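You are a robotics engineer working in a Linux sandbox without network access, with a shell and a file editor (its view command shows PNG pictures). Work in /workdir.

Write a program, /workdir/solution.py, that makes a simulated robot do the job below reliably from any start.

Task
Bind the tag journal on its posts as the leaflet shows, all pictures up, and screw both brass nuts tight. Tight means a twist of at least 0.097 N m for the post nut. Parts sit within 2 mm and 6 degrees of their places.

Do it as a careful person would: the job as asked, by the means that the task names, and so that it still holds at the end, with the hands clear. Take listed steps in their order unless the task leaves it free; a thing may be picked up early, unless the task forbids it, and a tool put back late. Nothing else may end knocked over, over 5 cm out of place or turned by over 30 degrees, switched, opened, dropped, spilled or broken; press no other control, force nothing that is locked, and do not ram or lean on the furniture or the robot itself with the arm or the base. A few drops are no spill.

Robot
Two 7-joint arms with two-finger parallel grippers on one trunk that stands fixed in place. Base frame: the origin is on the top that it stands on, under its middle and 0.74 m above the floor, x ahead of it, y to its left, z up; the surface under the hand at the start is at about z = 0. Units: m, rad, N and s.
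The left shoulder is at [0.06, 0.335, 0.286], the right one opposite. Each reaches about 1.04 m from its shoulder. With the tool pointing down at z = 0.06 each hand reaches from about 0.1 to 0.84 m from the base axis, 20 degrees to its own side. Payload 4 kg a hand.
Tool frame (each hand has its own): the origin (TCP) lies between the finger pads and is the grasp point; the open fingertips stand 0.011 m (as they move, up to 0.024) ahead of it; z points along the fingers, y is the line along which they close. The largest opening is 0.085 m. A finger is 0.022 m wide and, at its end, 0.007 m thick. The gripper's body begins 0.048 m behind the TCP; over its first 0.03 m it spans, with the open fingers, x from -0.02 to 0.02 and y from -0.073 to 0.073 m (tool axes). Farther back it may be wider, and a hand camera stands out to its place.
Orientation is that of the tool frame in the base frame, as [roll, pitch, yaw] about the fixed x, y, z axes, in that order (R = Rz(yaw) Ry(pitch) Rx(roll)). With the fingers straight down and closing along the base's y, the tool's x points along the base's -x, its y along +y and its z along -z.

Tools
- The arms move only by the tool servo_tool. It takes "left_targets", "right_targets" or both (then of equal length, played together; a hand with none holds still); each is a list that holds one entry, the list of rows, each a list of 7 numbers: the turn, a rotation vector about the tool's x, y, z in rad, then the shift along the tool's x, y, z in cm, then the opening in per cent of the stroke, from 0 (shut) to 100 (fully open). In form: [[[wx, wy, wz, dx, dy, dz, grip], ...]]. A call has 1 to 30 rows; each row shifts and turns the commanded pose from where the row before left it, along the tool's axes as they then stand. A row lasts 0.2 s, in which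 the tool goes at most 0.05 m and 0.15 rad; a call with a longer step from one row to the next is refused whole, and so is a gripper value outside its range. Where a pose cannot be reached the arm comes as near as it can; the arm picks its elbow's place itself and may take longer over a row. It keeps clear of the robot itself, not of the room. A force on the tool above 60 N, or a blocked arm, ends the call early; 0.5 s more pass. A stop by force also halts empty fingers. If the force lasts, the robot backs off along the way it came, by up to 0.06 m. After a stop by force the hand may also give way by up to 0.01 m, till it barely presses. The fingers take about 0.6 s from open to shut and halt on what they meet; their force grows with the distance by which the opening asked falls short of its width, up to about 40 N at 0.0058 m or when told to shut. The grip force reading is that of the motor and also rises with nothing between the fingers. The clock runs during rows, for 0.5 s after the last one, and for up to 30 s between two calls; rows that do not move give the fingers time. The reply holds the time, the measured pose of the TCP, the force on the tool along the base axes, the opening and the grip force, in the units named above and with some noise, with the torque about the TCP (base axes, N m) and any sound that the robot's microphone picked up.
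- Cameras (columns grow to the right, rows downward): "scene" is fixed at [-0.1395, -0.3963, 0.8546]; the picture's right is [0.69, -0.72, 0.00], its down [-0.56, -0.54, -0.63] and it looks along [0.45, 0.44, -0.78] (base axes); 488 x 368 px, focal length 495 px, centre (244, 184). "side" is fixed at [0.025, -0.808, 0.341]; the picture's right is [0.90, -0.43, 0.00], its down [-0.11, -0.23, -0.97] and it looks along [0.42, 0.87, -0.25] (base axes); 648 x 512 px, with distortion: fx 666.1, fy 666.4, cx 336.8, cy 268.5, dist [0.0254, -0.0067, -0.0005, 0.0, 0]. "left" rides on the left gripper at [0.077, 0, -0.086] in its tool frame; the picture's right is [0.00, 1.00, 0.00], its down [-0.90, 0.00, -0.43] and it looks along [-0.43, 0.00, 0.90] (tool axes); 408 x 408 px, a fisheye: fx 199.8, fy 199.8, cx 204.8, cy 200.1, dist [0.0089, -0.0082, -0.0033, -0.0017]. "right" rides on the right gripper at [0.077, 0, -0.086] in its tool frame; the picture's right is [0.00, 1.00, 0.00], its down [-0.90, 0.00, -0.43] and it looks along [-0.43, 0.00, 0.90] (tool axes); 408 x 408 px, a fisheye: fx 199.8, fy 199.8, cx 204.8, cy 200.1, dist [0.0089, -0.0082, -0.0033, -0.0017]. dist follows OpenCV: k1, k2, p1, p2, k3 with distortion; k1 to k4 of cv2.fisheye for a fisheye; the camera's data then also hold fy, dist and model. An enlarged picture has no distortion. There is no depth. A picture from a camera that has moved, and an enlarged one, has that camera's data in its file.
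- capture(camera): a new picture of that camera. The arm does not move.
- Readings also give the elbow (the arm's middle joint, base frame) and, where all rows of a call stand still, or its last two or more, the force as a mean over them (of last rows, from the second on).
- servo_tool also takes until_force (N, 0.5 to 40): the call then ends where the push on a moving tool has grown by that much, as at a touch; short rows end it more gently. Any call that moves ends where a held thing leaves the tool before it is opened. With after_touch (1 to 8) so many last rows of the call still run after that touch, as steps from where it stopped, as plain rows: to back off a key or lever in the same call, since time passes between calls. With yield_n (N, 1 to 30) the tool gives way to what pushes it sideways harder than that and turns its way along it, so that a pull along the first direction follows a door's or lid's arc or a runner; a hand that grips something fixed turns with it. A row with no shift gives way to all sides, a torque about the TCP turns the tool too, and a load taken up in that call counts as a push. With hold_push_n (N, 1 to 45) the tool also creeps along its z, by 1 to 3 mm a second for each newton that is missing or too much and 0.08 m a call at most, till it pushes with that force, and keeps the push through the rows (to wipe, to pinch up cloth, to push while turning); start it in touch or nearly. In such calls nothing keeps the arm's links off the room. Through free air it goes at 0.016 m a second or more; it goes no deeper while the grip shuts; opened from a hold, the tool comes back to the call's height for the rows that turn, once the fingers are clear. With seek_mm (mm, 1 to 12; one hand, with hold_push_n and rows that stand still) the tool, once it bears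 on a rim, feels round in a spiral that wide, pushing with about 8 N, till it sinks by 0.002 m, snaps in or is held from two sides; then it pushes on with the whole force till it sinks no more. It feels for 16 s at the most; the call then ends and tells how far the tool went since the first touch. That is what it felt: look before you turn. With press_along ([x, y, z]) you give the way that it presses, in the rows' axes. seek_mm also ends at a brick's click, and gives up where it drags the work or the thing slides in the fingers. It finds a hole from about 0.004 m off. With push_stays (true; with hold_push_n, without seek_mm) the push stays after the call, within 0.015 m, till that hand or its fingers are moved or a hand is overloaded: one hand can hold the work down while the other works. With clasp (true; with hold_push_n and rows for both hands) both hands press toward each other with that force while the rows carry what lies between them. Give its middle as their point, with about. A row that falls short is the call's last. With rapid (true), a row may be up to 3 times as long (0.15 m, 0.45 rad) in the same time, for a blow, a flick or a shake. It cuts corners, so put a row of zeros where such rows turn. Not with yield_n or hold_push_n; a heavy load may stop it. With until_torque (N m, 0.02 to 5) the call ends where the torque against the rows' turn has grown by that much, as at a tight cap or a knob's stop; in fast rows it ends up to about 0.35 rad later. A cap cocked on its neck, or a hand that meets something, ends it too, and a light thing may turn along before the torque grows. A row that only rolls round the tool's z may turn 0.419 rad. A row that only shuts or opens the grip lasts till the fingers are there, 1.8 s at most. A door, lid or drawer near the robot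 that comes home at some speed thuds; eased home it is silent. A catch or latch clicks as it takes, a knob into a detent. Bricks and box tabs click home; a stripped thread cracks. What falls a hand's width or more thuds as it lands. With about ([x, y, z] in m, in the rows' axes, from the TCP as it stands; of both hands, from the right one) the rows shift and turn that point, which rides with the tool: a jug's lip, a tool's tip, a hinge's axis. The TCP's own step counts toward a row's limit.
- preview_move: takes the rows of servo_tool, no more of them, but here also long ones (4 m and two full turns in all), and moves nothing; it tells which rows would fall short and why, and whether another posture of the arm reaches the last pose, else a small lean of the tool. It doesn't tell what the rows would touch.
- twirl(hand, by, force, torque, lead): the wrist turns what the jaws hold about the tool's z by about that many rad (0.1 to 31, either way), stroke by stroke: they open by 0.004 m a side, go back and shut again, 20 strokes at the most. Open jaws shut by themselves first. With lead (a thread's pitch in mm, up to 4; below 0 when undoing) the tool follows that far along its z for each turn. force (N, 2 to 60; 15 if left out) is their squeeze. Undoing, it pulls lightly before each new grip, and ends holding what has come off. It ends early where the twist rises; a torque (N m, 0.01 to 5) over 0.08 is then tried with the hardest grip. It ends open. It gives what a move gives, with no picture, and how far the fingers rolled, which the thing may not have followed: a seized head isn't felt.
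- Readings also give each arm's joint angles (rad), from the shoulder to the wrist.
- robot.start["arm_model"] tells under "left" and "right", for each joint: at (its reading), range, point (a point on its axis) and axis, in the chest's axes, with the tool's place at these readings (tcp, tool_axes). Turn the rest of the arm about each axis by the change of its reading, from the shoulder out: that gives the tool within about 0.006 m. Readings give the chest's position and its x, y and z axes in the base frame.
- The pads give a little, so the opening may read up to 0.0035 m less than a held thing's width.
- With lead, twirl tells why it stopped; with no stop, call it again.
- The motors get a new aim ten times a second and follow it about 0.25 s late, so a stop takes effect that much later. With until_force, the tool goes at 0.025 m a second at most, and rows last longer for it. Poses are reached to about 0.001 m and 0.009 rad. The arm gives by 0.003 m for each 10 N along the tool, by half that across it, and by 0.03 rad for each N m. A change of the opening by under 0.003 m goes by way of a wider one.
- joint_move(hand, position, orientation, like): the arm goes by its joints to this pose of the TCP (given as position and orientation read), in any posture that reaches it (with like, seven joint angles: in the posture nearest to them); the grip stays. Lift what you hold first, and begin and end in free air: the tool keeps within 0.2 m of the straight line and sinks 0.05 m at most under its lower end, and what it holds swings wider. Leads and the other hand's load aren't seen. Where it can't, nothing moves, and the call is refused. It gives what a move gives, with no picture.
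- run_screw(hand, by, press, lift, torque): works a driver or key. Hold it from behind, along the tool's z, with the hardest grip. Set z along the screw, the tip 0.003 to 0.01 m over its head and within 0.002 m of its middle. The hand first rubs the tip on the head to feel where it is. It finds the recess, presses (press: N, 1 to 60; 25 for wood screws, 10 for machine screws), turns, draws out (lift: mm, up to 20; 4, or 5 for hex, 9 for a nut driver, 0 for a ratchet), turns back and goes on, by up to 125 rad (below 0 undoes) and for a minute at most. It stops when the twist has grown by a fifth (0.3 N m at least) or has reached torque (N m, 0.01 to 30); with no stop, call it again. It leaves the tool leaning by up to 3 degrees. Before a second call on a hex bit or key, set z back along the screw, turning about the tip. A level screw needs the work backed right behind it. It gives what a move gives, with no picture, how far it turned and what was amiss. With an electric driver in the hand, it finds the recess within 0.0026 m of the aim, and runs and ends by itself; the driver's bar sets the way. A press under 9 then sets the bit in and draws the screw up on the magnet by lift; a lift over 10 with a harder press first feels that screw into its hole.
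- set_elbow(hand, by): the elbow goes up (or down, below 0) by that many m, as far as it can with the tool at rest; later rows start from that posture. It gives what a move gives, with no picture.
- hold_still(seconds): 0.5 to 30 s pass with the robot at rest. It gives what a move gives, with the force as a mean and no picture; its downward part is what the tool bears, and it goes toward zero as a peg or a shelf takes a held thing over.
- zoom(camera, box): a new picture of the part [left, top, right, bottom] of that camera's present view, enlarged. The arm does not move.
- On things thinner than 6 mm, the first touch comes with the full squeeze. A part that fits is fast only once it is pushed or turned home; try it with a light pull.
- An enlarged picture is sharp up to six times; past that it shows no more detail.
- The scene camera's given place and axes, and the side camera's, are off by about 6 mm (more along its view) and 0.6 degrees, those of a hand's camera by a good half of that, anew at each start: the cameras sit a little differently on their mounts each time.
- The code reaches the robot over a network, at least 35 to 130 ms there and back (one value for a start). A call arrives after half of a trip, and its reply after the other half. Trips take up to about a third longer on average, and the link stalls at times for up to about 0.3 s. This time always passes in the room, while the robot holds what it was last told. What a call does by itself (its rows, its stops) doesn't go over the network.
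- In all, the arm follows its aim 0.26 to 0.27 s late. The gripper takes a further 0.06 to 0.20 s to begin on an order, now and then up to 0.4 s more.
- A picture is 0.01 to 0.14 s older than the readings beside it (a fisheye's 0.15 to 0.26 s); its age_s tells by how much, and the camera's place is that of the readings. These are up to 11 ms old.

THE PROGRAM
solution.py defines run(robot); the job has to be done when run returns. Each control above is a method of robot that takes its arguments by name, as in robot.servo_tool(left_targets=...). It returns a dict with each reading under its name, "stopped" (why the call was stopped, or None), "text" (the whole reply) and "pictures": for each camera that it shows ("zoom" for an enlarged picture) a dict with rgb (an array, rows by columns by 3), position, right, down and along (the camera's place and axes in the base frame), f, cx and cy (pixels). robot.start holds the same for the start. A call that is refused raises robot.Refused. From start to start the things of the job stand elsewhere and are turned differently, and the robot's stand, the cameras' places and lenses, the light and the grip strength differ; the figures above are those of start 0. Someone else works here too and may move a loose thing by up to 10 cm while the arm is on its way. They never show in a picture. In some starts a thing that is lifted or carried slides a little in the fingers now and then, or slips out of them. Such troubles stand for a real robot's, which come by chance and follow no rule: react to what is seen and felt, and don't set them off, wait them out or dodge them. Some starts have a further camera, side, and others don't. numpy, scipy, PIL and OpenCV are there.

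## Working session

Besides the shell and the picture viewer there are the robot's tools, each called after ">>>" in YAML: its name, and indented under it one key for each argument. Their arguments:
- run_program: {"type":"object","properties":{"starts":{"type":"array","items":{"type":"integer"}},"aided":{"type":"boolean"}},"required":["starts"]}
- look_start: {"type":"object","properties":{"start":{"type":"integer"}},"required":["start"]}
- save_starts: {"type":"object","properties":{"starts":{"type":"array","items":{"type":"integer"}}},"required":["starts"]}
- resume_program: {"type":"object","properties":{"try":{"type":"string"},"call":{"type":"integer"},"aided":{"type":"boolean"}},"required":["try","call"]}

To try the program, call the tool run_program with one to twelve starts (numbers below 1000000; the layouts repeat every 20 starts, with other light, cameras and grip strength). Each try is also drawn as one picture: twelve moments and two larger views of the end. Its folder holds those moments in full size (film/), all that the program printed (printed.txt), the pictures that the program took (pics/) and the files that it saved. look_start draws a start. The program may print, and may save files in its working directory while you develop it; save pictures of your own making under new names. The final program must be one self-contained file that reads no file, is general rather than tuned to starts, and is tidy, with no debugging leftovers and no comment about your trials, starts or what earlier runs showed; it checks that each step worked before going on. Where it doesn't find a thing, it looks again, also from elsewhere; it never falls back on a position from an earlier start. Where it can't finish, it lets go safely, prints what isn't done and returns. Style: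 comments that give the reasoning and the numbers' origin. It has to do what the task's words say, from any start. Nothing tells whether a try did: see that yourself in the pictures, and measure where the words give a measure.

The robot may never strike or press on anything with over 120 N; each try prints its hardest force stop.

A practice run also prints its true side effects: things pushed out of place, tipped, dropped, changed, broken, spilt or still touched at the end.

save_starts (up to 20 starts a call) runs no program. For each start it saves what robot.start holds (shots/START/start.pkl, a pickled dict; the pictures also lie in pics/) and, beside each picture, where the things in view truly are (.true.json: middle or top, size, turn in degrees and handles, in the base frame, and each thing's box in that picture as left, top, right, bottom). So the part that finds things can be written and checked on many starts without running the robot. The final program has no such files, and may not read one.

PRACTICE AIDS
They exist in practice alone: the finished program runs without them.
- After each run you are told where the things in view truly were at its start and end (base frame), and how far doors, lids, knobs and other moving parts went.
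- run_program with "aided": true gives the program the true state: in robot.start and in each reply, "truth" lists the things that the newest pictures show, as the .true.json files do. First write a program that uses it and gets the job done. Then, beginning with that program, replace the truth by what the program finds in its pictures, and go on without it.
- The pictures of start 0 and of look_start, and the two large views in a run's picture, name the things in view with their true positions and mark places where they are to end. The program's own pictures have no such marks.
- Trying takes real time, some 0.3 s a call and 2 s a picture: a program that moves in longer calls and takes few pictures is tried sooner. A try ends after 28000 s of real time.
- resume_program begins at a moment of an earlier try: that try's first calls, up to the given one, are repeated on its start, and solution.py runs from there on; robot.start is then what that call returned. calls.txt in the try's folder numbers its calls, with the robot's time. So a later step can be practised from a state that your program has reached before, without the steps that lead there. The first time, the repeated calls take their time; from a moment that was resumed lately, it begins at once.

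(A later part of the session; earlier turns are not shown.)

```bash
cd /workdir; for s in 119 114 85; do echo == $s; awk '/^-- leather/{n=1} n' runs/037_start$s/debug.txt | grep -E 'unseat|cleats|hold_push|Trouble|fit#.*front' | cut -c1-200 | sed -e 's/aim-err.*goal/goal/' ; done
```

```text
== 119
  fit#49+1 right front  q=1.00 [244.1, 241.8, 38.8] rpy [0.0, 0.0, -90.5] | d [-0.1, -0.2, -0.1] rpy [0.0, 0.0, 0.1]
  cleats#50 score 0.74 book at [-0.0, -1.3, -0.0] rpy [0.0, 0.0, -0.4] pocket [245.4, 241.8, 28.9] rpy [-0.0, -0.0, -90.0]
-- unseat 6 0 0
  fit#51+1 right front  q=1.00 [243.8, 236.3, 39.0] rpy [0.0, -1.2, -90.5] | d [5.5, -0.3, 0.0] rpy [0.0, -1.2, -0.1]
  cleats#52 score 0.75 book at [5.6, -0.2, -0.0] rpy [0.0, 0.0, -0.5] pocket [243.9, 241.9, 28.9] rpy [-0.0, -0.0, -90.1]
    right [('hold_push_n', 4)] stop=None at [242.5, 195.5, 62.1] goal [243.9, 195.9, 64.0] F [-1.  -3.1  6.8] gap 0.0
  fit#53+1 right front  q=1.00 [242.5, 241.1, 38.8] rpy [0.0, 0.1, -90.0] | d [-4.7, -1.3, -0.1] rpy [0.0, 0.1, 0.6]
  cleats#54 score 0.74 book at [1.1, -1.4, -0.0] rpy [0.0, -0.0, 0.1] pocket [243.9, 242.1, 28.9] rpy [-0.0, 0.0, -90.1]
-- unseat 2 0 -4
  fit#55+1 right front  q=0.65 [241.5, 239.1, 39.1] rpy [0.1, -1.8, -93.7] | d [1.9, -1.1, 0.2] rpy [0.1, -1.8, -3.8]
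  fit#56+1 right front  q=0.65 [241.5, 239.1, 39.1] rpy [0.1, -1.8, -93.8] | d [2.0, -1.1, 0.2] rpy [0.1, -1.8, -3.8]
  cleats#57 score 0.75 book at [2.7, -2.1, -0.0] rpy [-0.0, 0.0, -3.7] pocket [243.6, 241.8, 28.9] rpy [0.0, -0.0, -90.0]
    right [('hold_push_n', 4)] stop=None at [243.4, 196.2, 63.8] goal [243.6, 195.9, 65.0] F [-0.8 -2.   4.3] gap 0.0
  fit#58+1 right front  q=1.00 [243.0, 238.3, 39.3] rpy [-0.1, -1.4, -90.6] | d [0.7, 1.6, 0.3] rpy [-0.1, -1.4, 3.1]
  cleats#59 score 0.75 book at [3.5, -0.4, -0.0] rpy [0.0, 0.0, -0.6] pocket [243.4, 241.8, 28.9] rpy [-0.0, -0.0, -90.0]
    right [('hold_push_n', 4)] stop=None at [243.1, 197.0, 62.4] goal [243.4, 195.8, 64.4] F [-1.1  0.6  3.5] gap 0.0001
  fit#60+1 right front  q=1.00 [242.8, 241.2, 38.8] rpy [0.0, -0.0, -90.0] | d [-2.8, -0.2, -0.1] rpy [0.0, -0.0, 0.6]
  cleats#61 score 0.74 book at [0.6, -0.6, -0.0] rpy [-0.0, -0.0, -0.1] pocket [243.4, 241.8, 28.9] rpy [0.0, 0.0, -90.0]
-- unseat 8 0 5
  fit#62+1 right front  q=0.94 [241.6, 233.2, 39.5] rpy [-0.1, -1.1, -84.7] | d [8.0, -1.2, 0.5] rpy [-0.1, -1.1, 5.4]
  cleats#63 score 0.71 book at [8.6, -1.7, -0.0] rpy [-0.0, -0.0, 5.1] pocket [243.3, 241.8, 28.9] rpy [0.0, 0.0, -89.8]
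    right [('hold_push_n', 4)] stop=None at [242.0, 196.0, 63.9] goal [243.4, 195.8, 65.1] F [-2.3 -0.7  3.7] gap 0.0
  fit#64+1 right front  q=0.88 [242.4, 237.3, 38.9] rpy [0.0, -0.9, -87.4] | d [-4.0, 1.2, -0.0] rpy [0.0, -0.9, -2.7]
  cleats#65 score 0.73 book at [4.5, -1.0, -0.0] rpy [-0.0, 0.0, 2.5] pocket [243.4, 241.7, 28.9] rpy [0.0, -0.0, -89.8]
    right [('hold_push_n', 4)] stop=None at [242.9, 195.6, 63.6] goal [243.5, 195.8, 64.2] F [-2.9 -1.7  4.2] gap 0.0
  fit#66+1 right front  q=1.00 [242.8, 238.1, 39.1] rpy [0.0, -1.3, -89.8] | d [-0.8, 0.4, 0.1] rpy [0.0, -1.3, -2.4]
  cleats#67 score 0.74 book at [3.7, -0.6, -0.0] rpy [0.0, -0.0, 0.3] pocket [243.4, 241.8, 28.9] rpy [-0.0, 0.0, -90.1]
    right [('hold_push_n', 4)] stop=None at [243.0, 195.5, 62.5] goal [243.4, 195.9, 63.8] F [-0.4 -0.9  5.3] gap 0.0001
-- unseat -2 -4 2
  fit#68+1 right front  q=0.79 [237.7, 243.1, 39.2] rpy [-0.0, 0.0, -87.4] | d [-5.0, -5.0, 0.3] rpy [-0.0, 0.0, 2.4]
  cleats#69 score 0.72 book at [-1.2, -4.8, -0.0] rpy [-0.0, 0.0, 2.6] pocket [242.6, 241.9, 28.9] rpy [0.0, -0.0, -90.0]
    right [('hold_push_n', 4)] stop=None at [242.3, 195.3, 63.6] goal [242.6, 195.9, 64.3] F [-0.7 -2.2  4.4] gap 0.0002
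  fit#70+1 right front  q=0.92 [240.6, 253.5, 39.2] rpy [-0.0, 0.1, -89.4] | d [-10.3, 3.4, 0.3] rpy [-0.0, 0.1, -2.0]
  cleats#71 score 0.47 book at [-3.4, -2.2, -0.0] rpy [0.0, 0.0, 0.7] pocket [242.8, 250.1, 28.9] rpy [-0.0, -0.0, -90.1]
== 114
  fit#47+1 left front  q=1.00 [294.5, 238.4, 38.5] rpy [0.0, -0.1, -90.5] | d [0.5, -0.2, -0.1] rpy [0.0, -0.1, -0.3]
  cleats#48 score 0.70 book at [1.6, -1.5, -0.0] rpy [0.0, -0.0, 0.0] pocket [296.0, 240.0, 28.6] rpy [-0.0, 0.0, -90.5]
-- unseat -2 -4 2
  fit#49+1 left front  q=0.70 [289.4, 239.0, 38.7] rpy [-0.0, -0.4, -87.6] | d [-0.6, -5.1, 0.2] rpy [-0.0, -0.4, 2.9]
  fit#50+1 left front  q=0.71 [289.4, 239.0, 38.7] rpy [-0.0, -0.5, -87.6] | d [-0.6, -5.1, 0.1] rpy [-0.0, -0.5, 2.9]
  cleats#51 score 0.68 book at [0.4, -6.2, -0.0] rpy [-0.0, 0.0, 2.9] pocket [295.6, 239.4, 28.6] rpy [0.0, -0.0, -90.4]
    left [('hold_push_n', 4)] stop=None at [294.0, 193.2, 64.2] goal [295.2, 193.5, 65.2] F [-1.3 -1.2  4.5] gap 0.0
  fit#52+1 left front  q=0.79 [291.3, 241.1, 38.8] rpy [-0.0, -0.2, -88.0] | d [-2.0, 2.0, 0.3] rpy [-0.0, -0.2, -0.4]
  cleats#53 score 0.67 book at [-1.6, -4.5, -0.0] rpy [0.0, 0.0, 2.5] pocket [295.7, 239.4, 28.6] rpy [-0.0, -0.0, -90.6]
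    left [('hold_push_n', 4)] stop=None at [294.8, 191.5, 63.9] goal [295.3, 193.3, 64.0] F [-3.4 -0.9  5.5] gap 0.0001
  fit#54+1 left front  q=0.75 [290.7, 240.1, 38.9] rpy [-0.0, -0.1, -87.5] | d [1.0, -0.6, 0.3] rpy [-0.0, -0.1, 0.5]
  cleats#55 score 0.68 book at [-0.5, -5.0, -0.0] rpy [-0.0, -0.0, 3.0] pocket [295.7, 239.5, 28.6] rpy [0.0, 0.0, -90.5]
    left [('hold_push_n', 4)] stop=None at [295.6, 193.3, 64.1] goal [295.3, 193.6, 63.9] F [-0.8 -1.1  2.6] gap 0.0001
-- unseat 2 0 0
  fit#56+1 left front  q=0.70 [291.2, 237.4, 38.8] rpy [-0.0, -2.1, -87.5] | d [2.7, 0.3, 0.3] rpy [-0.0, -2.1, 0.1]
  cleats#57 score 0.70 book at [1.8, -4.4, -0.0] rpy [-0.0, 0.0, 3.0] pocket [295.6, 239.1, 28.6] rpy [0.0, -0.0, -90.4]
    left [('hold_push_n', 4)] stop=None at [294.2, 192.0, 64.1] goal [295.3, 193.1, 65.0] F [-1.1 -1.7  4.5] gap 0.0
  fit#58+1 left front  q=0.71 [292.7, 238.9, 38.7] rpy [0.0, -0.8, -88.3] | d [-1.5, 1.6, 0.1] rpy [0.0, -0.8, -0.9]
  cleats#59 score 0.69 book at [0.3, -3.0, -0.0] rpy [0.0, 0.0, 2.1] pocket [295.7, 239.2, 28.6] rpy [-0.0, -0.0, -90.5]
    left [('hold_push_n', 4)] stop=None at [296.0, 193.7, 62.1] goal [295.5, 193.3, 64.2] F [-2.8 -0.9  4.7] gap 0.0
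  fit#60+1 left front  q=0.90 [294.7, 239.1, 38.5] rpy [0.0, -0.2, -89.4] | d [-0.1, 2.0, -0.0] rpy [0.0, -0.2, -1.1]
  cleats#61 score 0.69 book at [0.1, -1.0, -0.0] rpy [-0.0, -0.0, 1.1] pocket [295.7, 239.2, 28.6] rpy [0.0, 0.0, -90.5]
-- unseat 12 0 -3
  fit#62+1 left front  q=1.00 [296.0, 227.3, 38.5] rpy [0.0, -0.2, -92.2] | d [11.7, 1.1, -0.1] rpy [0.0, -0.2, -2.8]
  cleats#63 score 0.70 book at [1.4, -1.0, -0.0] rpy [-0.0, -0.0, 0.3] pocket [297.0, 228.6, 28.6] rpy [0.0, 0.0, -92.5]
-- unseat 6 0 0
  fit#64+1 left front  q=1.00 [296.9, 222.1, 38.6] rpy [0.0, -0.2, -92.2] | d [5.2, 1.2, -0.0] rpy [0.0, -0.2, 0.0]
  cleats#65 score 0.69 book at [1.6, -0.2, -0.0] rpy [0.0, -0.0, 0.1] pocket [297.2, 223.6, 28.6] rpy [-0.0, 0.0, -92.3]
== 85
  fit#49+1 left front  q=0.99 [297.2, 141.3, 38.8] rpy [0.0, -0.0, -90.0] | d [0.6, -0.1, -0.1] rpy [0.0, -0.0, 0.6]
  cleats#50 score 0.69 book at [0.5, 0.2, -0.0] rpy [-0.0, 0.0, 0.7] pocket [297.0, 141.8, 28.9] rpy [0.0, -0.0, -90.7]
-- unseat -2 -4 2
  fit#51+1 left front  q=0.77 [292.6, 143.5, 39.2] rpy [-0.0, -0.0, -87.5] | d [-2.2, -4.6, 0.3] rpy [-0.0, -0.0, 2.5]
  cleats#52 score 0.66 book at [-1.2, -5.4, -0.0] rpy [-0.0, 0.0, 3.2] pocket [298.0, 142.1, 28.9] rpy [0.0, -0.0, -90.7]
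    left [('hold_push_n', 4)] stop=None at [296.5, 94.8, 63.6] goal [297.4, 96.1, 64.3] F [-1.4 -1.4  6.4] gap 0.0002
  fit#53+1 left front  q=0.92 [296.1, 154.4, 39.2] rpy [-0.0, -0.0, -89.8] | d [-10.8, 4.1, 0.3] rpy [-0.0, -0.0, -2.2]
  cleats#54 score 0.44 book at [-3.4, -2.1, -0.0] rpy [-0.0, 0.0, 1.0] pocket [298.3, 151.0, 28.9] rpy [0.0, -0.0, -90.8]
-- unseat 2 0 0
  fit#55+1 left front  q=0.76 [294.8, 151.5, 39.1] rpy [-0.0, -0.0, -89.2] | d [2.9, -1.4, 0.2] rpy [-0.0, -0.0, 0.6]
  cleats#56 score 0.48 book at [-4.1, -3.5, -0.0] rpy [0.0, 0.0, 1.6] pocket [298.3, 147.4, 28.9] rpy [-0.0, -0.0, -90.8]
-- unseat 12 0 -3
  fit#57+1 left front  q=0.66 [294.7, 140.6, 39.0] rpy [0.0, -1.8, -92.5] | d [11.0, -0.3, 0.2] rpy [0.0, -1.8, -3.3]
  cleats#58 score 0.71 book at [1.5, -3.1, -0.0] rpy [0.0, -0.0, -1.7] pocket [297.8, 142.0, 28.9] rpy [-0.0, 0.0, -90.8]
    left [('hold_push_n', 4)] stop=None at [296.3, 95.9, 62.5] goal [297.1, 96.0, 65.0] F [-0.6 -2.   3.6] gap 0.0001
  fit#59+1 left front  q=1.00 [297.7, 142.0, 38.8] rpy [0.0, -0.0, -90.7] | d [-1.6, 3.0, -0.0] rpy [0.0, -0.0, 1.8]
  cleats#60 score 0.69 book at [0.0, -0.4, -0.0] rpy [-0.0, -0.0, 0.1] pocket [298.1, 142.0, 28.9] rpy [0.0, 0.0, -90.8]
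-- unseat 6 0 0
  fit#61+1 left front  q=1.00 [298.4, 135.8, 39.0] rpy [0.0, -1.4, -91.0] | d [6.2, 0.8, 0.2] rpy [0.0, -1.4, -0.3]
  cleats#62 score 0.71 book at [6.1, -0.0, -0.0] rpy [-0.0, 0.0, -0.3] pocket [298.5, 141.9, 28.9] rpy [0.0, -0.0, -90.7]
    left [('hold_push_n', 4)] stop=None at [296.4, 94.2, 62.2] goal [298.0, 96.0, 63.9] F [-2.6 -1.6  5.8] gap 0.0
  fit#63+1 left front  q=1.00 [297.0, 142.1, 38.9] rpy [0.0, -0.1, -90.7] | d [-6.2, -1.5, -0.0] rpy [0.0, -0.1, 0.3]
  cleats#64 score 0.70 book at [0.1, -1.6, -0.0] rpy [-0.0, 0.0, -0.0] pocket [298.6, 142.1, 28.9] rpy [0.0, -0.0, -90.7]
```

```bash
cd /workdir/dev; ls; wc -l src/*.py; cat src/h_nuts.py
```

```text
P_015.0.pkl
P_015.0_1.0_1.0.pkl
P_015.0_4.0_0.pkl
P_015.0_4.0_1.pkl
P_a10.0.pkl
P_a10.0_5.0_0.pkl
P_a10.0_5.0_1.pkl
P_a5.0.pkl
P_d15.0.pkl
P_d15.0_1.0_1.0.pkl
P_d15.0_2.2_0.0.pkl
P_d15.0_2.2_1.0.pkl
P_d15.0_4.0_0.pkl
P_d15.0_4.0_1.pkl
P_d15.0_6.0_0.pkl
P_d15.0_6.0_1.pkl
P_newp.pkl
P_news.pkl
a.txt
allfits.pkl
b.txt
base.py
build.py
cam.py
col.py
colrows.pkl
dbg.py
e1.py
e2.py
e3.py
e33.py
e4.py
ed.py
edge0.py
inhand.pkl
lib.py
lib_old.py
lint.py
load.py
m1.png
m1.py
m2.png
m2.py
m3.py
mont.py
n1.py
n10.py
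n2.py
n3.py
n4.py
n5.py
n6.py
n7.py
n8.py
n9.py
nuttruth.py
o1.py
o10.py
o11.py
o12.py
o13.py
o14.py
o15.py
o16.py
o17.py
o18.py
o19.py
o2.py
o3.py
o4.py
o5.py
o6.py
o7.py
o8.py
o9.py
off.py
p1.py
p2.py
p3.py
p4.py
p5.py
q1.py
q10.py
q10_0.pkl
q10_1.pkl
q10r.py
q2.py
q3.py
q4.py
q4_0.pkl
q4_1.pkl
q4r.py
q5.py
q6.py
q6_0.pkl
q6_1.pkl
q6r.py
q7.py
q8.py
q8_0.pkl
q8_1.pkl
q8r.py
q9.py
restore.py
src
src_bak_030
src_bak_031
src_bak_032
src_bak_033
src_bak_036
sv
sv.py
t_arm.py
t_dbg.py
t_jig.py
t_nutpics.py
t_nuts.py
t_off.py
t_screw.py
t_skew.py
t_stack.py
t_survey.py
t_tw.py
t_unseat.py
tidy1.py
tidy2.py
v.py
v1.png
v2.png
v_030_start0.png
v_030_start31.png
w1.py
w10.py
w11.py
w12.py
w13.py
w14.py
w15.py
w16.py
w17.py
w18.py
w2.py
w3.py
w4.py
w5.py
w6.py
w7.py
w8.py
w9.py
  106 src/a_head.py
  278 src/b_robot.py
  122 src/c_view.py
  325 src/d_shape.py
   82 src/e_nut.py
  231 src/f_bench.py
  152 src/g_stack.py
  277 src/h_nuts.py
   42 src/z_run.py
 1615 total
# ------------------------------------------------------------------------------ the nuts

PITCH = 0.0008                   # the posts carry an M5 thread
TIGHT, FIRM = 0.11, 0.135        # N m: the asked 0.097 and a margin; a last turn tries for more
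NUT_SPARE = 1.5 * MM             # fingertips that stop any higher do not get past a nut's middle
HEADINGS = np.arange(-np.pi, np.pi, np.pi / 6)
# The fingers can lean this far to either side before their corners meet the table. That is
# 71 degrees in all, and a nut falls the rest of a quarter turn by itself.
TIPPING_LEAN = 0.62
FIRST_TURN = 3.6                 # rad: what the wrist can give in one stroke, with room to spare
NutWay = namedtuple("NutWay", "cost arm pose heading lean")


def at_nut(place, heading, lean=0.0):
    """The tool's pose for a grip on a nut. The fingertips reach some 2 mm past its middle:
    downward if they are upright, sideways if they lean, so that their corner clears the table."""
    axes = hand_axes(heading, lean)
    tip = place + np.r_[4 * MM * axes[:2, 2],
                        np.clip(FINGER_HALF_WIDTH * abs(np.sin(lean)) - 5 * MM, -2 * MM, 0)]
    return frame(tip - axes[:, 2] * finger_length(NUT_WIDTH), axes)


def strain(bench, arm, pose):
    """How awkward it is for an arm to come down to this pose; inf if it cannot."""
    if not (arm.reaches(pose) and arm.reaches(raised(pose))):
        return np.inf
    room = min(bench.clearance(end, NUT_WIDTH + SLACK) for end in (pose, raised(pose)))
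    wrist, _, roll = arm.posture(pose)
    stretch = abs(np.linalg.norm(wrist - arm.shoulder) - np.mean(REACH))
    return np.inf if room < 0 else 0.03 * abs(roll) + 10 * max(0.03 - room, 0) + 0.3 * stretch


def post_tip(arm, side):
    return apply(arm.jig, [0, side * POST_SPACING / 2, POST_HEIGHT])


def reaches_posts(arm):
    return all(any(arm.reaches(at_nut(post_tip(arm, side) + UP * 0.03, heading))
                   for heading in HEADINGS) for side in (1, -1))


def nut_grips(bench, place, arms, headings=HEADINGS, leans=np.arange(-6, 7) / 10):
    """The ways to grip a nut, best first. Best of all is a grip that serves to screw it on:
    upright, and by an arm that reaches the posts. A nut that lies against something takes a
    grip off the middle of the fingers, since they are wider than it."""
    found = []
    for arm in arms:
        away = not reaches_posts(arm)
        for heading, lean, aside in product(headings, leans, (0, 6 * MM, -6 * MM)):
            pose = at_nut(place + turn("z", heading) @ [aside, 0, 0], heading, lean)
            cost = strain(bench, arm, pose) + abs(lean) + (lean != 0 or away) + 80 * abs(aside)
            if cost < np.inf:
                found.append(NutWay(cost, arm, pose, heading, lean))
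    return sorted(found, key=lambda way: way.cost)


def look_at_nut(bench, arm, guess, grip):
    """Two close looks at a place from above a grip pose."""
    bench.use(arm).open_for(NUT_WIDTH)
    arm.travel(bench.beside(arm, raised(grip)))
    around = guess + circle(0.035, 8)[:, :3]
    first = arm.zoom(around)
    arm.move(raised(grip), 0.025)
    return [first, arm.zoom(around)]


def find_nut(bench, guesses):
    """Go over to each of these places until close looks show a nut that is not on a post."""
    def is_loose(place):
        return all(np.linalg.norm(place - post_tip(bench.arms[0], side)) > 0.01 for side in (1, -1))

    for guess in filter(is_loose, guesses):
        for way in nut_grips(bench, guess, bench.arms)[:1]:
            found = locate_nut(look_at_nut(bench, way.arm, guess, way.pose), guess)
            if found and is_loose(found[0][:3, 3]):
                return (way.arm, *found)
    raise Trouble("no loose nut was found within reach")


def work_place(bench, arm, leans):
    """The best free place and heading at which an arm can hold a nut at all these leans, and
    from which the nut can then be taken to the posts; None if there is none."""
    options = []
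    for place in bench.free_places() + UP * NUT_WIDTH / 2:
        for heading in HEADINGS:
            if all(arm.reaches(at_nut(place, heading, lean)) for lean in leans):
                cost = sum(strain(bench, arm, at_nut(place, heading, lean)) for lean in leans)
                options.append((cost, place, heading))
    takers = [other for other in bench.arms if reaches_posts(other)]
    for cost, place, heading in sorted(options, key=lambda option: option[0]):
        if cost < np.inf and nut_grips(bench, place, takers, leans=[0]):
            return place, heading
    return None


def tip_nut(arm, place, heading, lean, leans):
    """Grip the nut that stands between the fingers at one lean and set it down at the other,
    so that it makes a quarter turn; returns its new place."""
    # Opened just a little, the fingers keep the nut from rolling off as they swing round it.
    arm.set_gap(NUT_WIDTH + 5 * MM)
    arm.arrive([at_nut(place + UP * 4 * MM, heading, swing)
                for swing in np.linspace(lean, leans[0], 26)])
    # Feeling for the table gives the deepest grip, and the nut's height with it.
    arm.feel(shifted(arm.aim, -UP * 0.012), 2)
    place = place + UP * ((arm.aim - at_nut(place, heading, leans[0]))[2, 3] + MM)
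    arm.move(at_nut(place, heading, leans[0]))
    arm.grip(NUT_WIDTH)
    held = arm.in_fingers(place)
    arm.move(shifted(arm.aim, UP * 0.02))
    arm.move(at_nut(place + UP * 0.02, heading, leans[1]))
    arm.feel(at_nut(place - UP * 5 * MM, heading, leans[1]), 2)
    # Falling the rest of the way about its edge takes its middle 2.5 mm farther.
    fall = turn("z", heading) @ [2.5 * MM * np.sign(leans[0]), 0, 0]
    return np.r_[(apply(arm.pose, held) + fall)[:2], place[2]]


def move_nut(bench, nut, quarters):
    """Carry a nut to a free place and tip it there by so many quarter turns; returns its place."""
    # A nut on its side tips along with the hand only if it is gripped across its axis. A grip
    # by its ends just gets it out of a tight spot.
    dome = np.arctan2(nut[1, 2], nut[0, 2])
    headings = [(dome, dome + np.pi), (dome + np.pi / 2, dome - np.pi / 2)]
    leans = np.array([-TIPPING_LEAN, TIPPING_LEAN] if quarters else [])
    for arm in sorted(bench.arms, key=lambda arm: arm.parked):
        options = [way for some in (headings if quarters == 1 else [HEADINGS])
                   for way in nut_grips(bench, nut[:3, 3], [arm], some)]
        goal = options and work_place(bench, arm, (0, options[0].lean, *leans))
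        if goal:
            break
    else:
        raise Trouble("a nut lies out of reach")
    way = bench.use(arm).pick_up(options, NUT_WIDTH, NUT_SPARE)
    if quarters == 1:
        facing = round(np.cos(way.heading - dome))
        quarters, leans = abs(facing), leans * facing
    (place, heading), lean, held = goal, way.lean, arm.in_fingers(nut[:3, 3])
    axes = hand_axes(heading, lean)
    arm.set_down(frame(place + UP * BOARD_TOP - axes @ held, axes))
    place = apply(arm.pose, held)
    for _ in range(quarters):
        place, lean = tip_nut(arm, place, heading, lean, leans), leans[1]
    arm.release()
    arm.move(raised(at_nut(place, heading)))
    return place


def fetch_nut(bench):
    """Pick up a nut with its dome up; returns the arm and the nut's place in its tool frame."""
    guesses = (pose[:3, 3] for pose in bench.whereabouts(NUT, [0.0]))
    for _ in range(5):
        arm, nut, quarters = find_nut(bench, guesses)
        options = nut_grips(bench, nut[:3, 3], [arm], leans=[0])
        if quarters == 0 and options and reaches_posts(arm):
            arm.pick_up(options, NUT_WIDTH, NUT_SPARE)
            return arm, arm.in_fingers(nut[:3, 3])
        guesses = [move_nut(bench, nut, quarters)]
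    raise Trouble("a nut could not be stood upright")


def over_post(arm, side, roll):
    """The heading at which an arm stands over a post with its wrist rolled about so far."""
    rolls = [arm.posture(at_nut(post_tip(arm, side), heading))[2] for heading in HEADINGS]
    return HEADINGS[abs(np.array(rolls) - roll).argmin()]


def start_nut(bench, arm, held, side):
    """Set the nut in the fingers on a post and give it its first half turn."""
    axes = hand_axes(over_post(arm, side, -FIRST_TURN / 2))

    def foot_at(height):
        return frame(post_tip(arm, side) + UP * (height + NUT_WALL / 2) - axes @ held, axes)

    arm.travel(foot_at(0.014))
    bench.check_jig(arm)
    expected = apply(arm.pose, held)
    view = arm.zoom(expected + circle(0.015, 8)[:, :3])
    nut, agreement = fit_nut([view], frame(expected), upright_within(MM))
    if agreement < 0.5 or shows_bore(view, nut) or not arm.holds(NUT_WIDTH):
        raise Trouble("the nut is not seen upright in the fingers")
    held = arm.in_fingers(nut[:3, 3])
    arm.move(foot_at(0.005))
    try:
        # The bore takes in the post's tip by 1 to 2 mm before the thread meets it.
        for attempt in range(4):
            if attempt:
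                arm.wiggle(turn("z", 1.2 * (attempt - 1)) @ [(1.25 + attempt / 4) * MM, 0, 0])
            arm.feel(shifted(arm.aim, UP * (foot_at(-0.004) - arm.aim)[2, 3]), 2, MM)
            if not arm.holds(NUT_WIDTH):
                raise Trouble("the nut left the fingers")
            if (arm.pose - foot_at(0))[2, 3] < -0.7 * MM:
                break
        axis = apply(arm.pose, held)
        arm.bear_down([frame(axis, turn("z", -angle)) @ frame(-axis) @ arm.aim
                       for angle in np.linspace(0, FIRST_TURN, 30)], 3)
    finally:
        # Once it has touched, the thread may hold the nut: lifting it would lift the book.
        arm.release()


def nut_on_post(bench, arm, side):
    """The place of the nut on this post, or None if the post has none."""
    tip = post_tip(arm, side)
    views = look_at_nut(bench, arm, tip, at_nut(tip, over_post(arm, side, 0.0)))
    # A nut's middle lies level with the post's tip when it is home, and 4 mm higher at first.
    expected = frame(tip + UP * 2 * MM)
    rough, score = match_colour(views, NUT, expected, upright_within(3 * MM))
    nut, agreement = fit_nut(views, rough, upright_within(3 * MM))
    there = distance(nut, expected) < 6 * MM and score > 0.3 and agreement > 0.48
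    return nut[:3, 3] if there else None


def follow_book(bench, arm):
    cover = bench.follow_posts(arm)
    if cover is None:
        raise Trouble("the book is not seen in the jig")
    return cover


def settle_book(bench, arm):
    """Pushed at its posts, the book can rock up onto the jig's cleats, and a nut's twist would
    swing it off them. If it lies there, rub it about with the fingertips till it drops in."""
    for _ in range(3):
        side = bench.go_over_stack(arm)
        cover = follow_book(bench, arm)
        pocket, score = match_colour([arm.look_at(FRONT_COVER, arm.jig, 0.02)], cleats(side),
                                     arm.jig, np.array([6 * MM, 3 * MM] + [1e-4] * 3 + [0.06]))
        # The play between the cleats and that in the holes add up to 1.2 mm and 0.04 rad;
        # a free end on a cleat slopes by 0.026 rad.
        if score < 0.6 or (is_near(pocket, arm.jig, 2.3 * MM, 0.04) and cover[2, 0] < 0.013):
            return
        middle = apply(cover, FRONT_COVER.middle)
        arm.set_gap(0)
        arm.come_down(frame(middle + UP * finger_length(0), arm.aim[:3, :3]), -UP * 5 * MM)
        home = shifted(arm.aim, (apply(pocket, FRONT_COVER.middle) - middle) * [1, 1, 0])
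        sweeps = [shifted(home, pocket[:3, :3] @ [-2.5 * MM * np.sin(phase),
                                                  3 * MM * np.sin(4 * phase), 0])
                  for phase in np.linspace(0, 2 * np.pi, 40)]
        arm.bear_down(line(arm.aim, home, MM) + sweeps, 4)


def tighten_nut(bench, side, again=False):
    """Screw the nut on a post down till its twist rises, and see that it sits on the stack."""
    if again:
        bench.find_stack()
    arm = min(bench.arms, key=lambda arm: (not reaches_posts(arm), arm.parked))
    settle_book(bench, arm)
    tight = False
    # Six turns bring a nut down, and one twirl gives two and a half. The hand and the jig
    # wander by a millimetre or two meanwhile, so each twirl begins with a new look.
    for _ in range(6):
        nut = nut_on_post(bench, arm, side)
        follow_book(bench, arm)
        if nut is None:
            raise Trouble("a post has no nut")
        if tight:
            if nut[2] - NUT_WALL / 2 > bench.top(arm)[2, 3] + 2 * MM:
                raise Trouble("a nut is stuck above the stack")
            return
        arm.move(at_nut(nut + UP * 0.012, over_post(arm, side, 0.0)))
        if arm.feel(at_nut(nut, over_post(arm, side, 0.0)), 3):
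            raise Trouble("the fingers did not get round the nut")
        tight = arm.twirl(31, TIGHT, PITCH)
        if tight:
            arm.twirl(1.0, FIRM, PITCH)
    raise Trouble("a nut does not get tight")


def fit_nut_to_post(bench, side, again):
    if again:
        follow_book(bench, bench.find_stack())
    elif side == 1:
        bench.survey()           # the nuts are easier to tell with the coloured parts gone
    if not again or nut_on_post(bench, bench.arms[0], side) is None:
        start_nut(bench, *fetch_nut(bench), side)
    tighten_nut(bench, side)
```

```bash
cd /workdir/dev; cat src/a_head.py src/b_robot.py src/z_run.py
```

```text
"""Bind the tag journal: stack its parts on the two posts and screw the cap nuts tight.

Everything is found with the two hand cameras. Each of them is first calibrated on the
back cover, because a hole leaves only 0.5 mm round its post. Every part is then looked
at before it is gripped, again in the fingers over the posts, and once more on the stack.
Units are m, rad and N; a pose is a 4 x 4 matrix in the base frame.
"""
from collections import namedtuple
from dataclasses import dataclass, replace
from functools import partial
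from itertools import product

import cv2
import numpy as np
from scipy.ndimage import gaussian_filter1d
from scipy.optimize import least_squares
from scipy.spatial.distance import cdist
from scipy.spatial.transform import Rotation

MM = 0.001
UP = np.array([0.0, 0.0, 1.0])


class Trouble(Exception):
    """A step did not work; whoever catches this looks again and decides what follows."""


# ------------------------------------------------------------------------------ geometry

def frame(position=(0, 0, 0), axes=np.eye(3)):
    pose = np.eye(4)
    pose[:3, :3], pose[:3, 3] = axes, position
    return pose


def turn(axis, angle):
    return Rotation.from_euler(axis, angle).as_matrix()


def apply(pose, points):
    return np.asarray(points) @ pose[:3, :3].T + pose[:3, 3]


def inverse(pose):
    return frame(-pose[:3, :3].T @ pose[:3, 3], pose[:3, :3].T)


def shifted(pose, by):
    return frame(pose[:3, 3] + by, pose[:3, :3])


def nudged(pose, change):
    """The pose after a shift (first three numbers) and a turn, both along its own axes."""
    return pose @ frame(change[:3], Rotation.from_rotvec(change[3:6]).as_matrix())


def turn_between(a, b):
    return Rotation.from_matrix(a[:3, :3].T @ b[:3, :3]).as_rotvec()


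def distance(a, b):
    return float(np.linalg.norm(a[:3, 3] - b[:3, 3]))


def is_near(a, b, shift, angle):
    return distance(a, b) < shift and np.linalg.norm(turn_between(a, b)) < angle


def wrapped(angle):
    return (angle + np.pi) % (2 * np.pi) - np.pi


def yaw_of(pose):
    return float(np.arctan2(pose[1, 0], pose[0, 0]))


def levelled(pose):
    return frame(pose[:3, 3], turn("z", yaw_of(pose)))


def hand_axes(heading, lean=0.0):
    """Fingers down, camera toward the heading; a lean above 0 swings the camera upward."""
    return turn("z", heading) @ np.diag([1.0, -1.0, -1.0]) @ turn("y", lean)


def between(start, goal, share, spin=0.0):
    """The pose that share of the way from start to goal, turning by spin about the vertical."""
    rest = turn_between(frame(axes=turn("z", spin)) @ start, goal)
    return frame((1 - share) * start[:3, 3] + share * goal[:3, 3],
                 turn("z", share * spin) @ start[:3, :3]
                 @ Rotation.from_rotvec(share * rest).as_matrix())


def line(start, goal, step, spin=0.0):
    """Poses from start to goal, at most step and 0.13 rad apart. They begin and end slowly:
    after a sudden stop the arm rests up to 3 mm off, after a gentle one under 1 mm."""
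    angle = abs(spin) + np.linalg.norm(turn_between(frame(axes=turn("z", spin)) @ start, goal))
    count = int(np.pi / 2 * max(distance(start, goal) / step, angle / 0.13)) + 3
    return [between(start, goal, (1 - np.cos(np.pi * (k + 1) / count)) / 2, spin)
            for k in range(count)]


def box_distance(points, low, high):
    return np.linalg.norm(np.maximum(np.maximum(low - points, points - high), 0), axis=-1)


# ----------------------------------------------------------------------------- the robot

# Link lengths and the shoulder's place, from the arm model in robot.start.
SHOULDER = np.array([0.06, 0.335, 0.286])
UPPER_ARM, FOREARM, WRIST_TO_TCP = 0.421, 0.314, 0.3095
# The elbow's stop and the stretched arm keep the wrist 0.235 to 0.735 m from the shoulder.
REACH = (0.245, 0.715)
WRIST_BEND = 1.95            # joint 6 stops at 2.04
WRIST_ROLL = 2.55            # joint 7 stops at 3.05; the elbow's place is worth up to 0.5
STROKE = 0.085
FINGER_HALF_WIDTH = 0.011
SLACK = 0.012                # on their way to a thing the fingers stand this much wider than it
CAMERA = frame([0.0768, 0.0, -0.086],
               turn("y", -0.4447) @ turn("z", np.pi / 2))    # in the tool frame, as given
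# Balls (x, y, z, radius in the tool frame) round knuckles, body, camera, boxes and wrist.
HAND_BALLS = np.array([
    [0, 0.05, -0.05, 0.023], [0, -0.05, -0.05, 0.023], [0, 0, -0.1, 0.04],
    [0.083, 0, -0.098, 0.025], [-0.05, 0, -0.095, 0.032], [0.06, 0.025, -0.155, 0.033],
    [0.06, -0.025, -0.155, 0.033], [0, 0, -0.16, 0.046], [0, 0, -0.21, 0.046],
    [0, 0, -0.26, 0.046], [0, 0, -0.31, 0.05]])
TRAVEL_HEIGHT = 0.118        # TCP height at which the fingertips clear a nut on its post


def finger_length(gap):
    """How far the fingertips stand ahead of the TCP: they swing on 57 mm links (fitted to
    touches on the table; it gives the stated 0.011 m when open and 0.024 m when shut)."""
    return float(np.sqrt(0.05715 ** 2 - (gap / 2 - 0.005) ** 2) - 0.0325)


def raised(pose):
    return shifted(pose, UP * max(TRAVEL_HEIGHT - pose[2, 3], 0))


class Arm:
    """One arm: moves in absolute poses, its readings, and pictures from its camera."""

    def __init__(self, robot, name):
        self.robot, self.name = robot, name
        self.side = 1 if name == "left" else -1
        self.shoulder = SHOULDER * [1, self.side, 1]
        self.mount = np.zeros(6)     # how the camera truly sits, against its stated place
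        self.jig = None              # the posts as this arm's own readings place them
        self.lane = (0.2, 0.38)      # the range of x that is free for going sideways
        self.barred = []             # poses that it has fallen short of
        self.parked = False
        self.picked_at = None        # where the thing in the fingers was taken from
        self.opening = 100.0
        self.read(robot.start)
        self.aim = self.pose.copy()  # the commanded pose, from which the next row starts
        self.first_view = View(robot.start["pictures"][name], self)
        self.white = table_colour(self.first_view)

    def read(self, reply):
        axes = Rotation.from_euler("xyz", reply[self.name + "_orientation"]).as_matrix()
        self.pose = frame(reply[self.name + "_position"], axes)
        self.gap = reply[self.name + "_finger_gap"]
        self.joints = reply[self.name + "_joint angles"]
        self.force = np.array(reply.get(self.name + "_mean force", reply[self.name + "_force"]))
        return reply

    def posture(self, pose):
        """The wrist's place, bend and roll at a pose, with the elbow upward."""
        wrist = pose[:3, 3] - WRIST_TO_TCP * pose[:3, 2]
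        span = np.linalg.norm(wrist - self.shoulder)
        out = (wrist - self.shoulder) / span
        rise = UP - out * out[2]
        ahead = (UPPER_ARM ** 2 - FOREARM ** 2 + span ** 2) / (2 * span)
        height = np.sqrt(max(UPPER_ARM ** 2 - ahead ** 2, 0))
        elbow = self.shoulder + out * ahead + rise / np.linalg.norm(rise) * height
        bend = np.arccos(np.clip(pose[:3, 2] @ (wrist - elbow) / FOREARM, -1, 1))
        across = pose[:3, :3].T @ np.cross(UP, out)
        return wrist, bend, -np.arctan2(across[0], -across[1])

    def reaches(self, pose):
        wrist, bend, roll = self.posture(pose)
        return (REACH[0] < np.linalg.norm(wrist - self.shoulder) < REACH[1]
                and bend < WRIST_BEND and abs(roll) < WRIST_ROLL
                and not any(is_near(pose, other, 0.06, 0.15) for other in self.barred))

    def within_reach(self, pose):
        """The pose, pushed outward if it lies too near the shoulder for the elbow's stop."""
        out = self.posture(pose)[0] - self.shoulder
        lack = np.sqrt(max(REACH[0] ** 2 - out[2] ** 2, 0)) / np.hypot(*out[:2]) - 1
        return shifted(pose, out * [1, 1, 0] * max(lack, 0))

    def follow(self, path, **options):
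        """Run through the poses, a row each. Returns why the arm stopped early, or None."""
        rows = [[*map(float, turn_between(a, b)), *map(float, (inverse(a) @ b)[:3, 3] * 100),
                 self.opening] for a, b in zip([self.aim] + path, path)]
        self.parked = False
        for first in range(0, len(rows), 30):
            targets = {self.name + "_targets": [rows[first:first + 30]]}
            stopped = self.read(self.robot.servo_tool(**targets, **options))["stopped"]
            if stopped:
                self.take_up_aim(path[-1])
                return stopped
        self.aim = path[-1].copy()
        return None

    def take_up_aim(self, goal):
        """After a stop the commanded pose lies on the way, as far along as the tool got."""
        way = (goal - self.aim)[:3, 3] / max(distance(goal, self.aim), 1e-9)
        on_line = shifted(self.aim, way * (way @ (self.pose - self.aim)[:3, 3]))
        self.aim = on_line if self.is_at(on_line) else self.pose.copy()

    def is_at(self, pose):
        return is_near(self.pose, pose, 2.5 * MM, 0.02)

    def arrive(self, path):
        """Follow a path through free air and rest, so that a picture, which is 0.2 s old,
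        agrees with the camera's place."""
        goal = path[-1]
        for _ in range(3):
            stopped = self.follow(path + [goal] * 3)
            if stopped:
                raise Trouble(f"the {self.name} arm stopped: {stopped}")
            if self.is_at(goal):
                # The commanded pose cannot be read, and the joints move in steps worth up
                # to 1 mm, so each rest corrects only a share of the estimate.
                self.aim = between(self.aim, self.pose, 0.25)
                return
            self.aim = self.pose.copy()
            path = line(self.aim, goal, 0.01)
        self.barred.append(goal)
        raise Trouble(f"the {self.name} arm fell short of its goal")

    def move(self, goal, step=0.015):
        self.arrive(line(self.aim, goal, step))

    def feel(self, goal, force, step=2 * MM):
        """Go straight toward a pose until a touch; returns why it stopped early, or None."""
        count = int(distance(self.aim, goal) / step) + 1
        return self.follow([between(self.aim, goal, (k + 1) / count) for k in range(count)],
                           until_force=force)

    def wiggle(self, sway, twist=0.0, rise=-1.7 * MM):
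        """Sway to and fro three times and twist once about the vertical, rising meanwhile.
        Sinking by 1.7 mm instead, the arm bears down with up to 5 N."""
        phases, heights = np.arange(1, 25) * np.pi / 12, np.linspace(0.3, 1, 24) * rise
        self.follow([frame(self.aim[:3, 3] + sway * np.sin(3 * phase) + UP * height,
                           turn("z", twist * np.sin(phase)) @ self.aim[:3, :3])
                     for phase, height in zip(phases, heights)])

    def bear_down(self, path, force):
        """Follow a path while pressing along the fingers with this force."""
        stopped = self.follow(path, hold_push_n=force)
        self.aim = self.pose.copy()      # the tool has crept by an unknown amount
        if stopped:
            raise Trouble(f"the {self.name} arm stopped: {stopped}")

    def twirl(self, by, torque, pitch):
        """Screw a thing on stroke by stroke; tells whether its twist rose to that torque."""
        reply = self.read(self.robot.twirl(hand=self.name, by=by, torque=torque, lead=pitch / MM))
        self.aim, self.opening = self.pose.copy(), self.gap / STROKE * 100
        return "rose to the torque" in (reply["stopped"] or "")

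    def travel(self, goal):
        """Go up, into the free lane, along it, out and down to a pose, turning in the lane
        the way that the wrist has room for."""
        def in_lane(pose):
            return shifted(raised(pose), [np.clip(pose[0, 3], *self.lane) - pose[0, 3], 0, 0])

        spin = wrapped(np.arctan2(goal[1, 1], goal[0, 1])
                       - np.arctan2(self.aim[1, 1], self.aim[0, 1]))
        ways = [list(map(self.within_reach, line(in_lane(self.aim), in_lane(goal), 0.04, angle)))
                for angle in (spin, spin - np.copysign(2 * np.pi, spin))]
        along = min(ways, key=self.roll_needed)
        if np.linalg.norm((self.aim - goal)[:2, 3]) < 0.04 and abs(spin) < 0.3:
            along = []      # nearly straight above or below: no need for the lane
        stops = [self.aim, raised(self.aim)] + along + [raised(goal), goal]
        path = []
        for a, b in zip(stops, stops[1:]):
            if not is_near(a, b, 0.1 * MM, 0.001):
                one_row = is_near(a, b, 0.045, 0.14) and any(b is pose for pose in along[1:])
                path += [b] if one_row else line(a, b, 0.03)
        self.arrive(path + [goal])

    def roll_needed(self, path):
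        rolls = np.unwrap([self.posture(pose)[2] for pose in [self.aim] + path])
        turns = round((self.side * self.joints[6] - rolls[0]) / (2 * np.pi))
        return abs(rolls[-1] + 2 * np.pi * turns)

    def park(self):
        """Wait high up and to the side. There, well above everything, a move by the joints
        also brings the elbow back on top, from which it strays as the arm works."""
        if self.parked:
            return
        goal = frame([0.38, 0.48 * self.side, 0.34], hand_axes(0.0))
        self.travel(goal)
        if abs(self.joints[2]) > 0.4 or self.joints[1] < 0:
            self.read(self.robot.joint_move(
                hand=self.name, position=goal[:3, 3].tolist(),
                orientation=[np.pi, 0.0, 0.0], like=[-0.43, 0.15, 0.0, 1.5, 0.0, 1.5, 0.43]))
            self.aim = goal
        self.parked = True

    def set_gap(self, gap):
        self.opening = float(np.clip(gap / STROKE * 100, 0, 100))
        self.follow([self.aim] * 3)

    def holds(self, width):
        """The pads give, so the opening reads up to 3.5 mm less than a held thing's width."""
        return width - 4.5 * MM < self.gap < width + 1.5 * MM

    def open_for(self, width):
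        """The fingers go to this opening during the next move."""
        self.opening = min((width + SLACK) / STROKE * 100, 100.0)

    def come_down(self, goal, beyond):
        """Go over a pose and feel down to it and this shift beyond, slowly for the last 12 mm.
        Tells whether something was touched."""
        near = shifted(goal, UP * 0.012)
        self.travel(raised(goal))
        if self.feel(near, 5, 5 * MM):
            return True
        self.move(near)
        return bool(self.feel(shifted(goal, beyond), 3))

    def pick_up(self, ways, width, spare):
        """Grip a thing of this width in the first of these ways in which the fingertips get
        down to within spare of their goal, and return that way."""
        self.open_for(width)
        growth = finger_length(width) - finger_length(width + SLACK)    # they lengthen as they shut
        blocked = []
        for way in ways:
            tips = apply(way.pose, [[0, s * (width + SLACK) / 2, finger_length(width)]
                                    for s in (1, -1)])
            if any(cdist(tips, others).min(axis=1).max() < 5 * MM for others in blocked):
                continue
            goal, ahead = way.pose, way.pose[:3, 2] * growth
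            if self.come_down(goal, ahead):
                goal = shifted(self.aim, -ahead)     # shutting, they are to brush what they met
            if (goal - way.pose)[2, 3] < spare:
                self.follow([goal] * 2)
                self.grip(width)
                return way
            blocked.append(tips)
            self.move(raised(self.aim))
        raise Trouble("there is no room for the fingers")

    def grip(self, width):
        self.picked_at = None
        self.set_gap(0)
        if not self.holds(width):
            self.set_gap(max(width, self.gap) + SLACK)
            raise Trouble("the fingers missed")
        self.picked_at = self.aim.copy()

    def in_fingers(self, place):
        """Where the middle of a thing at this place comes to lie, in the tool frame, once
        the fingers have centred it."""
        return apply(inverse(self.pose), place) * [1, 0, 1]

    def release(self):
        self.set_gap(self.gap + 0.010)
        self.picked_at = None
        self.move(raised(self.aim))

    def set_down(self, goal):
        """Go over to a pose and feel down till what the fingers hold stands there."""
        self.come_down(goal, -UP * 0.02)

    def zoom(self, points):
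        """An enlarged picture that just holds these points."""
        height, width = self.first_view.rgb.shape[:2]
        camera = nudged(self.pose @ CAMERA, self.mount)
        pixels = to_pixels(self.first_view.lens, apply(inverse(camera), points))
        low, high = pixels.min(axis=0), pixels.max(axis=0)
        half = np.maximum((high - low) / 2, width / 12)     # past six times it shows no more
        box = np.clip(np.r_[(low + high) / 2 - half, (low + high) / 2 + half],
                      [0, 0, 20, 20], [width - 20, height - 20, width, height])
        reply = self.robot.zoom(camera=self.name, box=[int(round(v)) for v in box])
        return View(reply["pictures"]["zoom"], self)

    def look_at(self, part, pose, margin):
        return self.zoom(apply(pose, part.corners(margin)))


# ------------------------------------------------------------------------------- the job

ATTEMPTS = 8


def work_through(robot, bench, jobs):
    """Do the jobs in order, each with new looks after a trouble; returns those left undone."""
    for done, (name, job) in enumerate(jobs):
        for attempt in range(ATTEMPTS):
            try:
                if attempt:
                    bench.let_go()
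                    bench.survey(attempt)
                job(attempt > 0)
                break
            except (Trouble, robot.Refused) as trouble:
                print(f"Trouble ({name}): {trouble}")
        else:
            return [name for name, _ in jobs[done:]]
    return []


def run(robot):
    bench = Bench(robot)
    jobs = [("find the posts", bench.get_ready)]
    jobs += [(f"step {number}, the {part.name}", partial(stack_part, bench, part))
             for number, part in enumerate(STEPS, 2)]
    jobs += [("screw on the first nut", partial(fit_nut_to_post, bench, 1)),
             ("screw on the second nut", partial(fit_nut_to_post, bench, -1)),
             # The second nut presses the stack together a little more.
             ("tighten the first nut again", partial(tighten_nut, bench, 1))]
    undone = work_through(robot, bench, jobs)
    try:
        bench.let_go()
        for arm in bench.arms:
            arm.park()
    except (Trouble, robot.Refused) as trouble:
        print(f"The hands could not be taken clear: {trouble}")
    if undone:
        print("Not done: " + "; ".join(undone))
    else:
        print("The journal is bound and both nuts are tight.")
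```

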